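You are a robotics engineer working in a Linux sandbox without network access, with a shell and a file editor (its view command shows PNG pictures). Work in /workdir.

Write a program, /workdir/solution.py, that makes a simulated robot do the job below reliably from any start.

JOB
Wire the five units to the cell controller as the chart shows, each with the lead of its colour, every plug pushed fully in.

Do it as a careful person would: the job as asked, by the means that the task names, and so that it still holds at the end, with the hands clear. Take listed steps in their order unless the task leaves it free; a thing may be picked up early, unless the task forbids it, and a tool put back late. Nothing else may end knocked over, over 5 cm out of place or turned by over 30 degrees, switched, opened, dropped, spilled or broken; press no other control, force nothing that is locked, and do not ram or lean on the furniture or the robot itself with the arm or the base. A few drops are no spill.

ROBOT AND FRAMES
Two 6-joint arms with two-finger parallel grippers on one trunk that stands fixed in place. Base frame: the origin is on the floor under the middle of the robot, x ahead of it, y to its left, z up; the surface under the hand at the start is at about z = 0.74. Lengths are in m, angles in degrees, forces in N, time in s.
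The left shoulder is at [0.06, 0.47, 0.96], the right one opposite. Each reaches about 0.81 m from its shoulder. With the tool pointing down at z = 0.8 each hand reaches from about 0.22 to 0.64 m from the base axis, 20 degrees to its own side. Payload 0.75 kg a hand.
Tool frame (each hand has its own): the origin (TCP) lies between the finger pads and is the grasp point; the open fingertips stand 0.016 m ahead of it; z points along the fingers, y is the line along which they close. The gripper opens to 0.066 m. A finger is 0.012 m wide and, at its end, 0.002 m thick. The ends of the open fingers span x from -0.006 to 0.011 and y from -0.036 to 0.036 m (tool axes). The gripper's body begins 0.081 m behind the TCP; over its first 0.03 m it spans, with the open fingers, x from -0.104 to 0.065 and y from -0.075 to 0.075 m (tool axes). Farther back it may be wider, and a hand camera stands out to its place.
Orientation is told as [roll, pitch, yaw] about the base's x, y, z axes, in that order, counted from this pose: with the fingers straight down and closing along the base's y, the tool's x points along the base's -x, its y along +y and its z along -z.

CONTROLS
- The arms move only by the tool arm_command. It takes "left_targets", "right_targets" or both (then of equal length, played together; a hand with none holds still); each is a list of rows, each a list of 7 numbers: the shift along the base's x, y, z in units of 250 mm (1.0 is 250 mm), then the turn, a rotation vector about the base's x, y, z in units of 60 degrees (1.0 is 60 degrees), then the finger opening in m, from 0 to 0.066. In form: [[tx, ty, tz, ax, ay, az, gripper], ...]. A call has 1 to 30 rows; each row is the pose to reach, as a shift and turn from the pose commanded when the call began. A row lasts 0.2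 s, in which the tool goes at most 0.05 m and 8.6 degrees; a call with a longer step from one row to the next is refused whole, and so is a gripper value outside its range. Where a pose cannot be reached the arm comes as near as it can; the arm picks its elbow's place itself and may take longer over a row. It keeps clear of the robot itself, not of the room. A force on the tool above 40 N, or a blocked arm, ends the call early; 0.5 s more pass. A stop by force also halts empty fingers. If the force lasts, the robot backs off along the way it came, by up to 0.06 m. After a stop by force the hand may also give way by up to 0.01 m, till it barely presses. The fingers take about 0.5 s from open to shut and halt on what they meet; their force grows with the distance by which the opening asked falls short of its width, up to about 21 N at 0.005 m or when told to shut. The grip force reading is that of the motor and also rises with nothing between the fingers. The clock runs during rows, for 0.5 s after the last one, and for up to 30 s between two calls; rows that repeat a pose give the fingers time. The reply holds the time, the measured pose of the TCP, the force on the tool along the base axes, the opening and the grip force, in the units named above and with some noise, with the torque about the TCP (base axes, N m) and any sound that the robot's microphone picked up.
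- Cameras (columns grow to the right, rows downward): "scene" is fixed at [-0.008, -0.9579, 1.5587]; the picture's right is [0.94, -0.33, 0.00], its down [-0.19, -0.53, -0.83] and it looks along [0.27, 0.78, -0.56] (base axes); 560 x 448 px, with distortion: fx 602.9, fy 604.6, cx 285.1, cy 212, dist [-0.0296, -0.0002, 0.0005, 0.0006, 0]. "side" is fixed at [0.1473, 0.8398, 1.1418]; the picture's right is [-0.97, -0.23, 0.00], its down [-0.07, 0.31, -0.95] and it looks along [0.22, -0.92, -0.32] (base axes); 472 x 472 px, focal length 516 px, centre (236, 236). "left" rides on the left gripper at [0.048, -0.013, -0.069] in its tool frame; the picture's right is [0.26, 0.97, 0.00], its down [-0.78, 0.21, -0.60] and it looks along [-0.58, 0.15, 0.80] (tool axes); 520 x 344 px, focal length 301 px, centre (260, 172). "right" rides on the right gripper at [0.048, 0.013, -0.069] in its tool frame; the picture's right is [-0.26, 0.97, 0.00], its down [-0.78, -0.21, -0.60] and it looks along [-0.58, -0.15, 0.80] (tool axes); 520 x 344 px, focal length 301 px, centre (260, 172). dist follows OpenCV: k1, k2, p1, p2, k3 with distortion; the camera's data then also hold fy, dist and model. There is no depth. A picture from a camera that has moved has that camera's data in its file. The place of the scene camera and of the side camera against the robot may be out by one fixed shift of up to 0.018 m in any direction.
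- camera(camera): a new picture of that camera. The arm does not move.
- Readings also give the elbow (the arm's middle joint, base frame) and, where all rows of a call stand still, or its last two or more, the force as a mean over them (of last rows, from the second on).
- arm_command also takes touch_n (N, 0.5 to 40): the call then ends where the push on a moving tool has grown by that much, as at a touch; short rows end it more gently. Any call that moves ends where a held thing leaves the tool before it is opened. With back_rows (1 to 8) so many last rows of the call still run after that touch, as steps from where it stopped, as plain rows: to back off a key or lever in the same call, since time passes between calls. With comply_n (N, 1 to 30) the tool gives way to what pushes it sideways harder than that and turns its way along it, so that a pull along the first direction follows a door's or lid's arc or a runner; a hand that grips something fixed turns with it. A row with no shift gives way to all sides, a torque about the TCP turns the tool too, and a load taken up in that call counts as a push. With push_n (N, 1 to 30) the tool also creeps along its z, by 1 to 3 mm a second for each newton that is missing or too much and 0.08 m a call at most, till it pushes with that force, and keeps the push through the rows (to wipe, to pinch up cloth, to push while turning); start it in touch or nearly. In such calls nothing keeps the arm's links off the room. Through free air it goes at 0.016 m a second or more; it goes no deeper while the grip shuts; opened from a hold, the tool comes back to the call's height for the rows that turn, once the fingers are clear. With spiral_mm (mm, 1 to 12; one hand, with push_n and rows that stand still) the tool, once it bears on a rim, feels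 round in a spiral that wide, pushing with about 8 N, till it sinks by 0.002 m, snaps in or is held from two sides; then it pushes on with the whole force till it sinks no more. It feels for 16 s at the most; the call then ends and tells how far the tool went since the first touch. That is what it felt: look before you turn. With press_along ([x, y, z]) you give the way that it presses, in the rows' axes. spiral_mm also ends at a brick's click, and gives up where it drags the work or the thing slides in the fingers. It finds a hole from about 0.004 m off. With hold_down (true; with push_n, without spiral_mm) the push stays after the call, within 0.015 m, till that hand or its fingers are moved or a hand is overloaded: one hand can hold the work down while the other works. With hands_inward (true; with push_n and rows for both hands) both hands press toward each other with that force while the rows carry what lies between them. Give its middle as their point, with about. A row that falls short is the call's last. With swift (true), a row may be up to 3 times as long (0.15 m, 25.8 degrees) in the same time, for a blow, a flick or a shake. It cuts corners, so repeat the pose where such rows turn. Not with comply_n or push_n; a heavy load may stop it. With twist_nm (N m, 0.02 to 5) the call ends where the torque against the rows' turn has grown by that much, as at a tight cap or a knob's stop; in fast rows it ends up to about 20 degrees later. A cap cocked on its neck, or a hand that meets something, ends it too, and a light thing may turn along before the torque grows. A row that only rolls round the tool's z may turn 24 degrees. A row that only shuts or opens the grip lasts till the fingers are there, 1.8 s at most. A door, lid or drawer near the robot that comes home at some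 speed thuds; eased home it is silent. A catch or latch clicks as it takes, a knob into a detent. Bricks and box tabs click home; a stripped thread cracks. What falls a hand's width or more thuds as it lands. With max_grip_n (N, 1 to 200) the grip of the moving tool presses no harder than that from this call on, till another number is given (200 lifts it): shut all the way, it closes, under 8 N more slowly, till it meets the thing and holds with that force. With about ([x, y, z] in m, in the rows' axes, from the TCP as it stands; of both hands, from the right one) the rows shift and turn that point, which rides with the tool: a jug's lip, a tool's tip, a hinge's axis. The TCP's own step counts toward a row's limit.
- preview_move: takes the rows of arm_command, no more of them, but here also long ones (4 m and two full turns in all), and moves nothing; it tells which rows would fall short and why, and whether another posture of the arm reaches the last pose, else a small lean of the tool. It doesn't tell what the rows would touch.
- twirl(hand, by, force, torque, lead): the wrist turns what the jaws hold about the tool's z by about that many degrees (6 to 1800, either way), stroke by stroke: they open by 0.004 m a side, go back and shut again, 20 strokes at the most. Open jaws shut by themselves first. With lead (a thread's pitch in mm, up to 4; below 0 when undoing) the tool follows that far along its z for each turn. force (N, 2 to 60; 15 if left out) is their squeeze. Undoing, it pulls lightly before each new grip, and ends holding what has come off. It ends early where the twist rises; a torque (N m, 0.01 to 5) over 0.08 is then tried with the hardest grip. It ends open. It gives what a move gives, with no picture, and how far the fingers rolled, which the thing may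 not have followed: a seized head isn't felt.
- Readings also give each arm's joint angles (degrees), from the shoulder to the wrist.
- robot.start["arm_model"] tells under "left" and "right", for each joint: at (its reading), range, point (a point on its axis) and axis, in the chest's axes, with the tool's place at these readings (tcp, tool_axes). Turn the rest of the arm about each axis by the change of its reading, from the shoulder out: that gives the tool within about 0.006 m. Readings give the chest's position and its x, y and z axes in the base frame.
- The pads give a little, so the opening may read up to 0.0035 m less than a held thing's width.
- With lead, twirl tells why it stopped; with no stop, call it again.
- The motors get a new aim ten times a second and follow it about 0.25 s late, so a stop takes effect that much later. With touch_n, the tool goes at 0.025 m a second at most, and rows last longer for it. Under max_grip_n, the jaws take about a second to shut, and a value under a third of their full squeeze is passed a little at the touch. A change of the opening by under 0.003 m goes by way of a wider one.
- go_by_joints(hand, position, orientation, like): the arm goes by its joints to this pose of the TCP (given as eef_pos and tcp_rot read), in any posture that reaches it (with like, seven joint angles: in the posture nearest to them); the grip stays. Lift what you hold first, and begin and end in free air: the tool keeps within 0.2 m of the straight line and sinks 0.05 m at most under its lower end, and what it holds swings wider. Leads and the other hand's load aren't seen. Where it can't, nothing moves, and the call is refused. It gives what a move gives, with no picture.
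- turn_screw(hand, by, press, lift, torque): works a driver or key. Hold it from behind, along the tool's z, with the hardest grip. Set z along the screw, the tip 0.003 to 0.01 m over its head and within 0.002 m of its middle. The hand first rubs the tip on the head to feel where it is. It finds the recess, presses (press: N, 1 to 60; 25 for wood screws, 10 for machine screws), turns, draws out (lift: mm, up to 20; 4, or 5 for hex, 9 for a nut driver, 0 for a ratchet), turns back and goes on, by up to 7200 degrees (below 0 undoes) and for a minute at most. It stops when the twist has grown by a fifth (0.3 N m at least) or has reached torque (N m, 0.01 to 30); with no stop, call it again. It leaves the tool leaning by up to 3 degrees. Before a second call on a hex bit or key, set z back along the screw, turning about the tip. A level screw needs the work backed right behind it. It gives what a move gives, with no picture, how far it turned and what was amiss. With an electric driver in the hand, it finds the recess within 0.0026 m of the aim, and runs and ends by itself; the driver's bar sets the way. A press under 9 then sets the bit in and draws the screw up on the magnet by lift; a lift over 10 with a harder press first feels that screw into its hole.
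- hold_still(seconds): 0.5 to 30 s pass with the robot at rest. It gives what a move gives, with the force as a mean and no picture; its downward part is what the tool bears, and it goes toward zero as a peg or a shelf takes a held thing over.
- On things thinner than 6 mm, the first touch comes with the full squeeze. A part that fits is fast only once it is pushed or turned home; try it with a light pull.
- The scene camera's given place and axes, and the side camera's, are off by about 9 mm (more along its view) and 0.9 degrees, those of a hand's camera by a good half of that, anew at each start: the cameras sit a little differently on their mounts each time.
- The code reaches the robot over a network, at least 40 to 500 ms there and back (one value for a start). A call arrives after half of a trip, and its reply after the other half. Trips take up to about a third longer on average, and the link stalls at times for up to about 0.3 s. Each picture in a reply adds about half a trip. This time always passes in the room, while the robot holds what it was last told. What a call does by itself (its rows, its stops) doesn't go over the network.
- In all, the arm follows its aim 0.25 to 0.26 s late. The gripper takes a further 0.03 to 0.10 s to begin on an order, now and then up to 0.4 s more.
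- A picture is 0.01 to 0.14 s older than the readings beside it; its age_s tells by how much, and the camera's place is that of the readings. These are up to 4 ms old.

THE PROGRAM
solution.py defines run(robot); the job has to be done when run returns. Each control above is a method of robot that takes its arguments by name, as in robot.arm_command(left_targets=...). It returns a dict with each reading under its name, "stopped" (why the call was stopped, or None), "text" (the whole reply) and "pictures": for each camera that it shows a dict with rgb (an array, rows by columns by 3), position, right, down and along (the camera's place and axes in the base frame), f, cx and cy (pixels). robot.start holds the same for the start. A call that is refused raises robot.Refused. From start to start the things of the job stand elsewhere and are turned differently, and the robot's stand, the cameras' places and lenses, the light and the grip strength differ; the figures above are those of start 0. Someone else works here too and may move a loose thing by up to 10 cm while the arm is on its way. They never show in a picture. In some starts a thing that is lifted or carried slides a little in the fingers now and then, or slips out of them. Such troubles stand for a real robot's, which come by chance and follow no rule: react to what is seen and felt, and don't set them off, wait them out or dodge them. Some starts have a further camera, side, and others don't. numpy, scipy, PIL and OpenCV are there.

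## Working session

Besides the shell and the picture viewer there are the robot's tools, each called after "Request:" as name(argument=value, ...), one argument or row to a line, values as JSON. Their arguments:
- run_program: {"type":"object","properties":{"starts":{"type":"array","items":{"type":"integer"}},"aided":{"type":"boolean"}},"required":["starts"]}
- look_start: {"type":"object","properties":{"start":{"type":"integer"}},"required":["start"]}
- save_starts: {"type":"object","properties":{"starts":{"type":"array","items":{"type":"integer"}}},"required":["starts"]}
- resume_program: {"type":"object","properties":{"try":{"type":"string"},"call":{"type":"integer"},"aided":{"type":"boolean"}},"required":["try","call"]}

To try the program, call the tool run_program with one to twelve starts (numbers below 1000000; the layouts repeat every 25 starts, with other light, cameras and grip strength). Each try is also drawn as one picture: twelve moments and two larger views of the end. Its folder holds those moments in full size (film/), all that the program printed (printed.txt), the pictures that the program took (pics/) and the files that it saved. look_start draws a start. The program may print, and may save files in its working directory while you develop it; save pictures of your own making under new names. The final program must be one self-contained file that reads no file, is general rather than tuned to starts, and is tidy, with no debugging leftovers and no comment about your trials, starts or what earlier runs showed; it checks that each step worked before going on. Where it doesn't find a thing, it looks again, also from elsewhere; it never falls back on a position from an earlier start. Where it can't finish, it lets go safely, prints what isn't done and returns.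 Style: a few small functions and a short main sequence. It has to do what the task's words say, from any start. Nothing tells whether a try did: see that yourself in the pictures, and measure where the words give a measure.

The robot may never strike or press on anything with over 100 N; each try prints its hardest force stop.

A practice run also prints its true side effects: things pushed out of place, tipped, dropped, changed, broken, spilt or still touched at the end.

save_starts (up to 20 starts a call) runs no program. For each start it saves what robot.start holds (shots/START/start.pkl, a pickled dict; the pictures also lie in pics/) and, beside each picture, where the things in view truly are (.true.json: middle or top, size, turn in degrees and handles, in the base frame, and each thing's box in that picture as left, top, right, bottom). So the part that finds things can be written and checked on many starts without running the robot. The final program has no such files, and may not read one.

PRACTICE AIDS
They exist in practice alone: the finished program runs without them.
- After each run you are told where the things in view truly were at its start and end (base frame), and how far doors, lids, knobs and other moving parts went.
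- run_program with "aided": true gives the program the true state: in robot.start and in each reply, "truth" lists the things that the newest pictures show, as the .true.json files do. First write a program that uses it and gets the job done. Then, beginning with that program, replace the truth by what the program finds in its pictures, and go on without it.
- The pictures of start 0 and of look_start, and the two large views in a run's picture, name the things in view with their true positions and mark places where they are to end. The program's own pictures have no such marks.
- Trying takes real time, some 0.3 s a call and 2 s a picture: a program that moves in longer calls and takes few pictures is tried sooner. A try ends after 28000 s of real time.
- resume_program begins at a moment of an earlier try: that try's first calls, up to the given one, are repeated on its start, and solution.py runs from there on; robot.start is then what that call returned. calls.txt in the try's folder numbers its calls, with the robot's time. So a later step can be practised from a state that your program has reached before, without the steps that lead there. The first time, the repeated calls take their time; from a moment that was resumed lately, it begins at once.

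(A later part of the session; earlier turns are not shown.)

Request:
run_program(
  starts=[500,501,502,503,504,505,506,507,508,509,510,522],
)

```text
start 500: the program ran to its end; ended at 926 s after 576 calls; force stops 0; side effects: none; picture: runs/040_start500/film.png
truly, at the start (base frame, m): blue lead middle [0.335, 0.336, 0.743]; blue plug middle [0.468, 0.364, 0.747], turned -93.0 degrees; blue plug middle [0.464, 0.294, 0.747], turned -93.0 degrees; red lead middle [0.285, 0.129, 0.743]; red plug middle [0.397, 0.206, 0.747], turned -70.0 degrees; red plug middle [0.42, 0.14, 0.747], turned -70.0 degrees; black lead middle [0.319, 0.011, 0.743]; black plug middle [0.446, 0.06, 0.747], turned -83.0 degrees; black plug middle [0.454, -0.009, 0.747], turned -88.0 degrees; yellow lead middle [0.334, -0.071, 0.743]; yellow plug middle [0.47, -0.067, 0.747], turned -101.0 degrees; yellow plug middle [0.454, -0.135, 0.747], turned -103.0 degrees; green lead middle [0.319, -0.281, 0.743]; green plug middle [0.441, -0.22, 0.747], turned -79.0 degrees; green plug middle [0.455, -0.289, 0.747], turned -79.0 degrees; wiring chart middle [0.722, -0.02, 0.873], turned -94.0 degrees
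truly, at the end (base frame, m): blue lead middle [0.365, -0.026, 0.758]; blue plug middle [0.481, 0.105, 0.782], turned -90.0 degrees; blue plug middle [0.48, -0.17, 0.781], turned -89.0 degrees; red lead middle [0.355, 0.246, 0.756]; red plug middle [0.48, 0.35, 0.781], turned -90.0 degrees; red plug middle [0.48, 0.155, 0.781], turned -90.0 degrees; black lead middle [0.376, -0.157, 0.76]; black plug middle [0.481, 0.005, 0.782], turned -90.0 degrees; black plug middle [0.481, -0.32, 0.782], turned -89.0 degrees; yellow lead middle [0.355, 0.141, 0.756]; yellow plug middle [0.48, 0.245, 0.781], turned -90.0 degrees; yellow plug middle [0.48, 0.055, 0.781], turned -88.0 degrees; green lead middle [0.353, -0.166, 0.754]; green plug middle [0.48, -0.095, 0.781], turned -89.0 degrees; green plug middle [0.48, -0.245, 0.781], turned -89.0 degrees
truly, parts that move: brown mailer right inner wall turns from 90 (shut) to 0 (open) degrees: 0 at the start, 0 to 0 on the way, 0 at the end

start 501: the program ran to its end; ended at 775 s after 522 calls; force stops 0; side effects: none; picture: runs/040_start501/film.png
truly, at the start (base frame, m): blue lead middle [0.27, 0.347, 0.743]; blue plug middle [0.391, 0.408, 0.747], turned -78.0 degrees; blue plug middle [0.406, 0.339, 0.747], turned -78.0 degrees; red lead middle [0.292, 0.141, 0.744]; red plug middle [0.412, 0.207, 0.747], turned -71.0 degrees; red plug middle [0.428, 0.139, 0.747], turned -74.0 degrees; black lead middle [0.27, 0.053, 0.743]; black plug middle [0.406, 0.043, 0.747], turned -104.0 degrees; black plug middle [0.384, -0.023, 0.747], turned -110.0 degrees; yellow lead middle [0.332, 0.003, 0.743]; yellow plug middle [0.467, -0.029, 0.747], turned -116.0 degrees; yellow plug middle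 [0.432, -0.089, 0.747], turned -118.0 degrees; green lead middle [0.323, -0.169, 0.743]; green plug middle [0.458, -0.187, 0.747], turned -113.0 degrees; green plug middle [0.431, -0.252, 0.747], turned -113.0 degrees; wiring chart middle [0.711, 0.029, 0.873], turned -99.0 degrees
truly, at the end (base frame, m): blue lead middle [0.365, -0.026, 0.757]; blue plug middle [0.48, 0.105, 0.781], turned -91.0 degrees; blue plug middle [0.48, -0.17, 0.781], turned -89.0 degrees; red lead middle [0.355, 0.247, 0.756]; red plug middle [0.48, 0.35, 0.781], turned -91.0 degrees; red plug middle [0.48, 0.155, 0.781], turned -90.0 degrees; black lead middle [0.376, -0.157, 0.76]; black plug middle [0.481, 0.005, 0.782], turned -90.0 degrees; black plug middle [0.481, -0.32, 0.782], turned -90.0 degrees; yellow lead middle [0.355, 0.157, 0.755]; yellow plug middle [0.48, 0.245, 0.781], turned -90.0 degrees; yellow plug middle [0.48, 0.055, 0.781], turned -90.0 degrees; green lead middle [0.353, -0.179, 0.754]; green plug middle [0.48, -0.095, 0.781], turned -89.0 degrees; green plug middle [0.48, -0.245, 0.781], turned -89.0 degrees
truly, parts that move: brown mailer right inner wall turns from 90 (shut) to 0 (open) degrees: 0 at the start, 0 to 0 on the way, 0 at the end

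start 502: the program ran to its end; ended at 956 s after 671 calls; force stops 0; side effects: none; picture: runs/040_start502/film.png
truly, at the start (base frame, m): blue lead middle [0.273, 0.205, 0.743]; blue plug middle [0.378, 0.292, 0.747], turned -64.0 degrees; blue plug middle [0.407, 0.227, 0.747], turned -66.0 degrees; red lead middle [0.298, 0.117, 0.744]; red plug middle [0.446, 0.175, 0.747], turned -79.0 degrees; red plug middle [0.406, 0.101, 0.747], turned -69.0 degrees; black lead middle [0.35, 0.016, 0.743]; black plug middle [0.484, 0.029, 0.747], turned -91.0 degrees; black plug middle [0.477, -0.038, 0.747], turned -104.0 degrees; yellow lead middle [0.321, -0.186, 0.743]; yellow plug middle [0.456, -0.167, 0.747], turned -96.0 degrees; yellow plug middle [0.448, -0.236, 0.747], turned -96.0 degrees; green lead middle [0.302, -0.386, 0.743]; green plug middle [0.422, -0.32, 0.747], turned -76.0 degrees; green plug middle [0.439, -0.388, 0.747], turned -76.0 degrees
truly, at the end (base frame, m): blue lead middle [0.415, -0.076, 0.761]; blue plug middle [0.53, -0.22, 0.781], turned 90.0 degrees; blue plug middle [0.53, 0.055, 0.781], turned -73.0 degrees; red lead middle [0.405, 0.212, 0.755]; red plug middle [0.53, 0.3, 0.781], turned -90.0 degrees; red plug middle [0.53, 0.105, 0.781], turned -91.0 degrees; black lead middle [0.426, -0.206, 0.759]; black plug middle [0.53, -0.044, 0.782], turned -92.0 degrees; black plug middle [0.531, -0.37, 0.781], turned -90.0 degrees; yellow lead middle [0.404, 0.097, 0.755]; yellow plug middle [0.53, 0.195, 0.781], turned -91.0 degrees; yellow plug middle [0.53, 0.005, 0.781], turned -90.0 degrees; green lead middle [0.403, -0.213, 0.754]; green plug middle [0.53, -0.145, 0.781], turned -89.0 degrees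; green plug middle [0.53, -0.295, 0.781], turned -89.0 degrees
truly, parts that move: brown mailer right inner wall turns from 90 (shut) to 0 (open) degrees: 0 at the start, 0 to 0 on the way, 0 at the end

start 503: the program ran to its end; ended at 832 s after 594 calls; force stops 0; side effects: none; picture: runs/040_start503/film.png
truly, at the start (base frame, m): blue lead middle [0.31, 0.21, 0.744]; blue plug middle [0.429, 0.275, 0.747], turned -76.0 degrees; blue plug middle [0.447, 0.207, 0.747], turned -78.0 degrees; red lead middle [0.336, 0.151, 0.743]; red plug middle [0.468, 0.116, 0.747], turned -120.0 degrees; red plug middle [0.432, 0.055, 0.747], turned -119.0 degrees; black lead middle [0.385, -0.117, 0.744]; black plug middle [0.499, -0.047, 0.747], turned -71.0 degrees; black plug middle [0.521, -0.113, 0.747], turned -71.0 degrees; yellow lead middle [0.275, -0.107, 0.742]; yellow plug middle [0.406, -0.07, 0.747], turned -89.0 degrees; yellow plug middle [0.407, -0.14, 0.747], turned -89.0 degrees; green lead middle [0.337, -0.448, 0.743]; green plug middle [0.422, -0.341, 0.747], turned -53.0 degrees; green plug middle [0.464, -0.397, 0.747], turned -53.0 degrees
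truly, at the end (base frame, m): blue lead middle [0.414, -0.13, 0.757]; blue plug middle [0.53, 0.005, 0.781], turned -91.0 degrees; blue plug middle [0.53, -0.27, 0.781], turned -90.0 degrees; red lead middle [0.405, 0.147, 0.756]; red plug middle [0.531, 0.25, 0.781], turned -90.0 degrees; red plug middle [0.53, 0.055, 0.781], turned -90.0 degrees; black lead middle [0.426, -0.254, 0.758]; black plug middle [0.531, -0.095, 0.782], turned -90.0 degrees; black plug middle [0.53, -0.42, 0.781], turned -90.0 degrees; yellow lead middle [0.405, 0.055, 0.756]; yellow plug middle [0.53, 0.145, 0.781], turned -90.0 degrees; yellow plug middle [0.53, -0.045, 0.781], turned -90.0 degrees; green lead middle [0.403, -0.263, 0.753]; green plug middle [0.53, -0.195, 0.781], turned -90.0 degrees; green plug middle [0.53, -0.345, 0.781], turned -90.0 degrees
truly, parts that move: brown mailer right inner wall turns from 90 (shut) to 0 (open) degrees: 0 at the start, 0 to 0 on the way, 0 at the end

start 504: the program ran to its end; ended at 1033 s after 667 calls; force stops 1, the hardest at 40 N; side effects: none; picture: runs/040_start504/film.png
truly, at the start (base frame, m): blue lead middle [0.345, 0.177, 0.743]; blue plug middle [0.443, 0.272, 0.747], turned -63.0 degrees; blue plug middle [0.477, 0.211, 0.748], turned -62.0 degrees; red lead middle [0.354, 0.148, 0.743]; red plug middle [0.49, 0.152, 0.747], turned -102.0 degrees; red plug middle [0.474, 0.083, 0.747], turned -102.0 degrees; black lead middle [0.32, -0.049, 0.743]; black plug middle [0.455, -0.03, 0.747], turned -97.0 degrees; black plug middle [0.447, -0.1, 0.747], turned -97.0 degrees; yellow lead middle [0.332, -0.197, 0.743]; yellow plug middle [0.455, -0.14, 0.747], turned -80.0 degrees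; yellow plug middle [0.467, -0.209, 0.748], turned -79.0 degrees; green lead middle [0.37, -0.264, 0.743]; green plug middle [0.505, -0.284, 0.747], turned -114.0 degrees; green plug middle [0.476, -0.348, 0.747], turned -113.0 degrees
truly, at the end (base frame, m): blue lead middle [0.415, -0.08, 0.756]; blue plug middle [0.53, 0.055, 0.781], turned -90.0 degrees; blue plug middle [0.53, -0.22, 0.781], turned -90.0 degrees; red lead middle [0.405, 0.208, 0.756]; red plug middle [0.53, 0.3, 0.781], turned -90.0 degrees; red plug middle [0.53, 0.105, 0.782], turned -90.0 degrees; black lead middle [0.426, -0.206, 0.759]; black plug middle [0.531, -0.045, 0.782], turned -89.0 degrees; black plug middle [0.531, -0.37, 0.782], turned -90.0 degrees; yellow lead middle [0.406, 0.087, 0.756]; yellow plug middle [0.53, 0.195, 0.781], turned -90.0 degrees; yellow plug middle [0.53, 0.005, 0.781], turned 88.0 degrees; green lead middle [0.403, -0.213, 0.754]; green plug middle [0.53, -0.145, 0.781], turned -89.0 degrees; green plug middle [0.53, -0.295, 0.781], turned -90.0 degrees
A step failed: the blue plug could not be gripped
A step failed: the blue plug could not be gripped

start 505: the program ran to its end; ended at 760 s after 509 calls; force stops 0; side effects: none; picture: runs/040_start505/film.png
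truly, at the start (base frame, m): blue lead middle [0.316, 0.312, 0.743]; blue plug middle [0.447, 0.276, 0.747], turned -120.0 degrees; blue plug middle [0.412, 0.215, 0.747], turned -120.0 degrees; red lead middle [0.334, 0.035, 0.744]; red plug middle [0.467, 0.07, 0.747], turned -92.0 degrees; red plug middle [0.465, 0.0, 0.747], turned -93.0 degrees; black lead middle [0.344, -0.043, 0.743]; black plug middle [0.474, -0.081, 0.747], turned -120.0 degrees; black plug middle [0.438, -0.141, 0.747], turned -121.0 degrees; yellow lead middle [0.369, -0.185, 0.743]; yellow plug middle [0.508, -0.169, 0.747], turned -94.0 degrees; yellow plug middle [0.491, -0.239, 0.747], turned -94.0 degrees; green lead middle [0.388, -0.306, 0.743]; green plug middle [0.522, -0.326, 0.747], turned -111.0 degrees; green plug middle [0.495, -0.39, 0.747], turned -114.0 degrees; wiring chart middle [0.727, -0.09, 0.873], turned -90.0 degrees
truly, at the end (base frame, m): blue lead middle [0.415, -0.133, 0.758]; blue plug middle [0.531, 0.005, 0.782], turned -90.0 degrees; blue plug middle [0.53, -0.271, 0.782], turned -87.0 degrees; red lead middle [0.405, 0.158, 0.757]; red plug middle [0.531, 0.25, 0.782], turned -90.0 degrees; red plug middle [0.531, 0.055, 0.782], turned -90.0 degrees; black lead middle [0.425, -0.259, 0.761]; black plug middle [0.53, -0.096, 0.782], turned -87.0 degrees; black plug middle [0.53, -0.421, 0.783], turned -89.0 degrees; yellow lead middle [0.405, 0.054, 0.755]; yellow plug middle [0.53, 0.145, 0.781], turned -90.0 degrees; yellow plug middle [0.53, -0.045, 0.781], turned -88.0 degrees; green lead middle [0.403, -0.266, 0.755]; green plug middle [0.53, -0.196, 0.782], turned -88.0 degrees; green plug middle [0.53, -0.345, 0.781], turned -89.0 degrees

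start 506: the program ran to its end; ended at 851 s after 548 calls; force stops 1, the hardest at 40 N; side effects: none; picture: runs/040_start506/film.png
truly, at the start (base frame, m): blue lead middle [0.3, 0.402, 0.743]; blue plug middle [0.436, 0.402, 0.747], turned -105.0 degrees; blue plug middle [0.418, 0.335, 0.747], turned -105.0 degrees; red lead middle [0.365, 0.149, 0.743]; red plug middle [0.461, 0.245, 0.747], turned -59.0 degrees; red plug middle [0.496, 0.187, 0.747], turned -64.0 degrees; black lead middle [0.373, 0.081, 0.744]; black plug middle [0.508, 0.102, 0.747], turned -98.0 degrees; black plug middle [0.5, 0.032, 0.747], turned -96.0 degrees; yellow lead middle [0.3, 0.029, 0.744]; yellow plug middle [0.427, 0.073, 0.747], turned -85.0 degrees; yellow plug middle [0.436, 0.004, 0.747], turned -87.0 degrees; green lead middle [0.383, -0.087, 0.743]; green plug middle [0.519, -0.078, 0.747], turned -101.0 degrees; green plug middle [0.505, -0.147, 0.747], turned -101.0 degrees
truly, at the end (base frame, m): blue lead middle [0.415, 0.024, 0.758]; blue plug middle [0.53, 0.155, 0.781], turned -152.0 degrees; blue plug middle [0.53, -0.12, 0.781], turned -90.0 degrees; red lead middle [0.405, 0.295, 0.756]; red plug middle [0.53, 0.4, 0.781], turned -90.0 degrees; red plug middle [0.53, 0.205, 0.781], turned -90.0 degrees; black lead middle [0.426, -0.106, 0.759]; black plug middle [0.531, 0.055, 0.782], turned -90.0 degrees; black plug middle [0.531, -0.27, 0.781], turned -90.0 degrees; yellow lead middle [0.405, 0.207, 0.756]; yellow plug middle [0.53, 0.295, 0.781], turned -90.0 degrees; yellow plug middle [0.53, 0.105, 0.781], turned -91.0 degrees; green lead middle [0.404, -0.111, 0.754]; green plug middle [0.53, -0.045, 0.781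], turned -89.0 degrees; green plug middle [0.53, -0.195, 0.781], turned -89.0 degrees
truly, parts that move: brown mailer right inner wall turns from 90 (shut) to 0 (open) degrees: 0 at the start, 0 to 0 on the way, 0 at the end

start 507: the program ran to its end; ended at 829 s after 531 calls; force stops 1, the hardest at 40 N; side effects: none; picture: runs/040_start507/film.png
truly, at the start (base frame, m): blue lead middle [0.293, 0.273, 0.743]; blue plug middle [0.426, 0.302, 0.747], turned -92.0 degrees; blue plug middle [0.423, 0.232, 0.747], turned -93.0 degrees; red lead middle [0.28, 0.124, 0.743]; red plug middle [0.412, 0.162, 0.747], turned -88.0 degrees; red plug middle [0.412, 0.092, 0.748], turned -89.0 degrees; black lead middle [0.351, 0.026, 0.743]; black plug middle [0.485, 0.008, 0.747], turned -114.0 degrees; black plug middle [0.458, -0.056, 0.747], turned -116.0 degrees; yellow lead middle [0.326, -0.218, 0.743]; yellow plug middle [0.456, -0.179, 0.747], turned -88.0 degrees; yellow plug middle [0.458, -0.249, 0.747], turned -88.0 degrees; green lead middle [0.274, -0.382, 0.743]; green plug middle [0.383, -0.299, 0.747], turned -67.0 degrees; green plug middle [0.409, -0.364, 0.747], turned -67.0 degrees
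truly, at the end (base frame, m): blue lead middle [0.414, -0.08, 0.757]; blue plug middle [0.531, 0.055, 0.782], turned -90.0 degrees; blue plug middle [0.53, -0.22, 0.781], turned -90.0 degrees; red lead middle [0.405, 0.196, 0.756]; red plug middle [0.53, 0.3, 0.781], turned -90.0 degrees; red plug middle [0.531, 0.105, 0.782], turned -90.0 degrees; black lead middle [0.426, -0.206, 0.759]; black plug middle [0.53, -0.044, 0.782], turned -92.0 degrees; black plug middle [0.531, -0.37, 0.782], turned -90.0 degrees; yellow lead middle [0.405, 0.093, 0.756]; yellow plug middle [0.53, 0.195, 0.782], turned -90.0 degrees; yellow plug middle [0.53, 0.005, 0.781], turned -89.0 degrees; green lead middle [0.404, -0.233, 0.754]; green plug middle [0.53, -0.145, 0.781], turned -89.0 degrees; green plug middle [0.53, -0.295, 0.781], turned -89.0 degrees
truly, parts that move: brown mailer right inner wall turns from 90 (shut) to 0 (open) degrees: 0 at the start, 0 to 0 on the way, 0 at the end

start 508: the program ran to its end; ended at 1156 s after 652 calls; force stops 0; side effects: none; picture: runs/040_start508/film.png
truly, at the start (base frame, m): blue lead middle [0.312, 0.369, 0.743]; blue plug middle [0.447, 0.351, 0.747], turned -113.0 degrees; blue plug middle [0.42, 0.286, 0.747], turned -113.0 degrees; red lead middle [0.298, 0.202, 0.743]; red plug middle [0.431, 0.232, 0.747], turned -92.0 degrees; red plug middle [0.429, 0.162, 0.747], turned -92.0 degrees; black lead middle [0.374, 0.095, 0.743]; black plug middle [0.517, 0.108, 0.747], turned -120.0 degrees; black plug middle [0.482, 0.047, 0.747], turned -120.0 degrees; yellow lead middle [0.376, -0.086, 0.743]; yellow plug middle [0.489, -0.009, 0.747], turned -70.0 degrees; yellow plug middle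 [0.513, -0.075, 0.747], turned -71.0 degrees; green lead middle [0.361, -0.205, 0.743]; green plug middle [0.496, -0.184, 0.747], turned -96.0 degrees; green plug middle [0.488, -0.254, 0.747], turned -96.0 degrees
truly, at the end (base frame, m): blue lead middle [0.415, -0.025, 0.757]; blue plug middle [0.531, 0.105, 0.782], turned -90.0 degrees; blue plug middle [0.53, -0.17, 0.781], turned -89.0 degrees; red lead middle [0.405, 0.246, 0.756]; red plug middle [0.531, 0.35, 0.781], turned -90.0 degrees; red plug middle [0.53, 0.155, 0.782], turned -91.0 degrees; black lead middle [0.428, -0.166, 0.758]; black plug middle [0.531, 0.005, 0.782], turned -89.0 degrees; black plug middle [0.531, -0.32, 0.782], turned -90.0 degrees; yellow lead middle [0.405, 0.155, 0.755]; yellow plug middle [0.531, 0.245, 0.782], turned -90.0 degrees; yellow plug middle [0.53, 0.055, 0.781], turned -92.0 degrees; green lead middle [0.404, -0.178, 0.753]; green plug middle [0.53, -0.095, 0.781], turned -90.0 degrees; green plug middle [0.53, -0.245, 0.781], turned -89.0 degrees
truly, parts that move: brown mailer right inner wall turns from 90 (shut) to 0 (open) degrees: 0 at the start, 0 to 0 on the way, 0 at the end
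A step failed: the yellow plug could not be gripped

start 509: the program ran to its end; ended at 937 s after 582 calls; force stops 0; side effects: none; picture: runs/040_start509/film.png
truly, at the start (base frame, m): blue lead middle [0.293, 0.323, 0.743]; blue plug middle [0.397, 0.413, 0.747], turned -65.0 degrees; blue plug middle [0.426, 0.349, 0.747], turned -66.0 degrees; red lead middle [0.288, 0.249, 0.743]; red plug middle [0.423, 0.231, 0.747], turned -111.0 degrees; red plug middle [0.397, 0.166, 0.747], turned -112.0 degrees; black lead middle [0.276, 0.002, 0.744]; black plug middle [0.381, 0.09, 0.747], turned -66.0 degrees; black plug middle [0.409, 0.025, 0.748], turned -64.0 degrees; yellow lead middle [0.278, -0.025, 0.743]; yellow plug middle [0.42, -0.021, 0.747], turned -104.0 degrees; yellow plug middle [0.39, -0.087, 0.747], turned -98.0 degrees; green lead middle [0.284, -0.167, 0.743]; green plug middle [0.42, -0.176, 0.747], turned -109.0 degrees; green plug middle [0.397, -0.242, 0.747], turned -109.0 degrees; wiring chart middle [0.717, 0.11, 0.873], turned -96.0 degrees
truly, at the end (base frame, m): blue lead middle [0.365, 0.02, 0.758]; blue plug middle [0.481, 0.155, 0.782], turned -128.0 degrees; blue plug middle [0.481, -0.12, 0.782], turned -90.0 degrees; red lead middle [0.355, 0.309, 0.756]; red plug middle [0.48, 0.4, 0.781], turned -90.0 degrees; red plug middle [0.48, 0.205, 0.781], turned -90.0 degrees; black lead middle [0.376, -0.106, 0.759]; black plug middle [0.481, 0.055, 0.782], turned -90.0 degrees; black plug middle [0.48, -0.27, 0.781], turned -90.0 degrees; yellow lead middle [0.355, 0.192, 0.756]; yellow plug middle [0.481, 0.295, 0.781], turned -90.0 degrees; yellow plug middle [0.481, 0.105, 0.781],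 turned -90.0 degrees; green lead middle [0.353, -0.111, 0.754]; green plug middle [0.48, -0.045, 0.781], turned -89.0 degrees; green plug middle [0.48, -0.195, 0.781], turned -89.0 degrees
truly, parts that move: brown mailer right inner wall turns from 90 (shut) to 0 (open) degrees: 0 at the start, 0 to 0 on the way, 0 at the end

start 510: the program ran to its end; ended at 875 s after 507 calls; force stops 0; side effects: none; picture: runs/040_start510/film.png
truly, at the start (base frame, m): blue lead middle [0.278, 0.19, 0.744]; blue plug middle [0.355, 0.307, 0.747], turned -51.0 degrees; blue plug middle [0.401, 0.242, 0.748], turned -42.0 degrees; red lead middle [0.357, 0.128, 0.743]; red plug middle [0.489, 0.166, 0.747], turned -89.0 degrees; red plug middle [0.489, 0.096, 0.747], turned -89.0 degrees; black lead middle [0.364, -0.001, 0.743]; black plug middle [0.5, 0.008, 0.747], turned -101.0 degrees; black plug middle [0.486, -0.061, 0.747], turned -101.0 degrees; yellow lead middle [0.378, -0.167, 0.746]; yellow plug middle [0.512, -0.182, 0.747], turned -113.0 degrees; yellow plug middle [0.485, -0.246, 0.747], turned -113.0 degrees; green lead middle [0.286, -0.257, 0.743]; green plug middle [0.42, -0.232, 0.747], turned -94.0 degrees; green plug middle [0.415, -0.301, 0.747], turned -94.0 degrees
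truly, at the end (base frame, m): blue lead middle [0.414, -0.08, 0.758]; blue plug middle [0.53, 0.055, 0.781], turned -90.0 degrees; blue plug middle [0.53, -0.22, 0.781], turned -90.0 degrees; red lead middle [0.405, 0.196, 0.756]; red plug middle [0.53, 0.3, 0.781], turned -90.0 degrees; red plug middle [0.53, 0.105, 0.781], turned -90.0 degrees; black lead middle [0.426, -0.207, 0.759]; black plug middle [0.531, -0.045, 0.782], turned -91.0 degrees; black plug middle [0.53, -0.37, 0.781], turned -90.0 degrees; yellow lead middle [0.408, 0.085, 0.759]; yellow plug middle [0.531, 0.195, 0.782], turned -90.0 degrees; yellow plug middle [0.53, 0.004, 0.782], turned -88.0 degrees; green lead middle [0.404, -0.234, 0.754]; green plug middle [0.53, -0.145, 0.781], turned -89.0 degrees; green plug middle [0.53, -0.295, 0.781], turned -89.0 degrees
truly, parts that move: brown mailer right inner wall turns from 90 (shut) to 0 (open) degrees: 0 at the start, 0 to 0 on the way, 0 at the end

start 522: the program ran to its end; ended at 834 s after 600 calls; force stops 0; side effects: none; picture: runs/040_start522/film.png
truly, at the start (base frame, m): blue lead middle [0.278, 0.138, 0.743]; blue plug middle [0.369, 0.239, 0.747], turned -57.0 degrees; blue plug middle [0.407, 0.18, 0.747], turned -57.0 degrees; red lead middle [0.362, 0.101, 0.743]; red plug middle [0.498, 0.093, 0.747], turned -108.0 degrees; red plug middle [0.476, 0.027, 0.747], turned -108.0 degrees; black lead middle [0.369, -0.056, 0.743]; black plug middle [0.5, -0.017, 0.747], turned -88.0 degrees; black plug middle [0.502, -0.087, 0.747], turned -88.0 degrees; yellow lead middle [0.29, -0.164, 0.743]; yellow plug middle [0.426, -0.166, 0.747], turned -106.0 degrees; yellow plug middle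 [0.407, -0.233, 0.747], turned -106.0 degrees; green lead middle [0.386, -0.447, 0.743]; green plug middle [0.47, -0.34, 0.747], turned -53.0 degrees; green plug middle [0.512, -0.396, 0.747], turned -53.0 degrees
truly, at the end (base frame, m): blue lead middle [0.415, -0.128, 0.757]; blue plug middle [0.531, 0.005, 0.782], turned -90.0 degrees; blue plug middle [0.53, -0.27, 0.781], turned -90.0 degrees; red lead middle [0.419, 0.154, 0.76]; red plug middle [0.531, 0.25, 0.781], turned 90.0 degrees; red plug middle [0.53, 0.055, 0.781], turned -90.0 degrees; black lead middle [0.426, -0.257, 0.759]; black plug middle [0.531, -0.095, 0.782], turned -89.0 degrees; black plug middle [0.53, -0.42, 0.781], turned -89.0 degrees; yellow lead middle [0.405, 0.059, 0.756]; yellow plug middle [0.53, 0.145, 0.781], turned -90.0 degrees; yellow plug middle [0.53, -0.045, 0.781], turned -90.0 degrees; green lead middle [0.403, -0.265, 0.754]; green plug middle [0.53, -0.195, 0.781], turned -90.0 degrees; green plug middle [0.53, -0.345, 0.781], turned -89.0 degrees
truly, parts that move: brown mailer right inner wall turns from 90 (shut) to 0 (open) degrees: 0 at the start, 0 to 0 on the way, 0 at the end
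```

```bash
cd /workdir && python tools/ends.py 040 && cat tools/ends.py && cat runs/040_*/printed.txt
```

```text
import sys, glob, cv2, numpy as np
ims=[]
for d in sorted(glob.glob('runs/%s_start*'%sys.argv[1])):
    f=sorted(glob.glob(d+'/film/*.png'))
    a=cv2.imread(d+'/film.png')
    im=np.hstack([a[0:200,20:300],a[400:600,980:1260]])
    cv2.putText(im,d[-3:],(2,195),0,0.6,(0,255,255),2); ims.append(im)
while len(ims)%3: ims.append(ims[0]*0)
cv2.imwrite('view/a.png',np.vstack([np.hstack(ims[i:i+3]) for i in range(0,len(ims),3)]))
A step failed: the blue plug could not be gripped
A step failed: the blue plug could not be gripped
A step failed: the yellow plug could not be gripped
```

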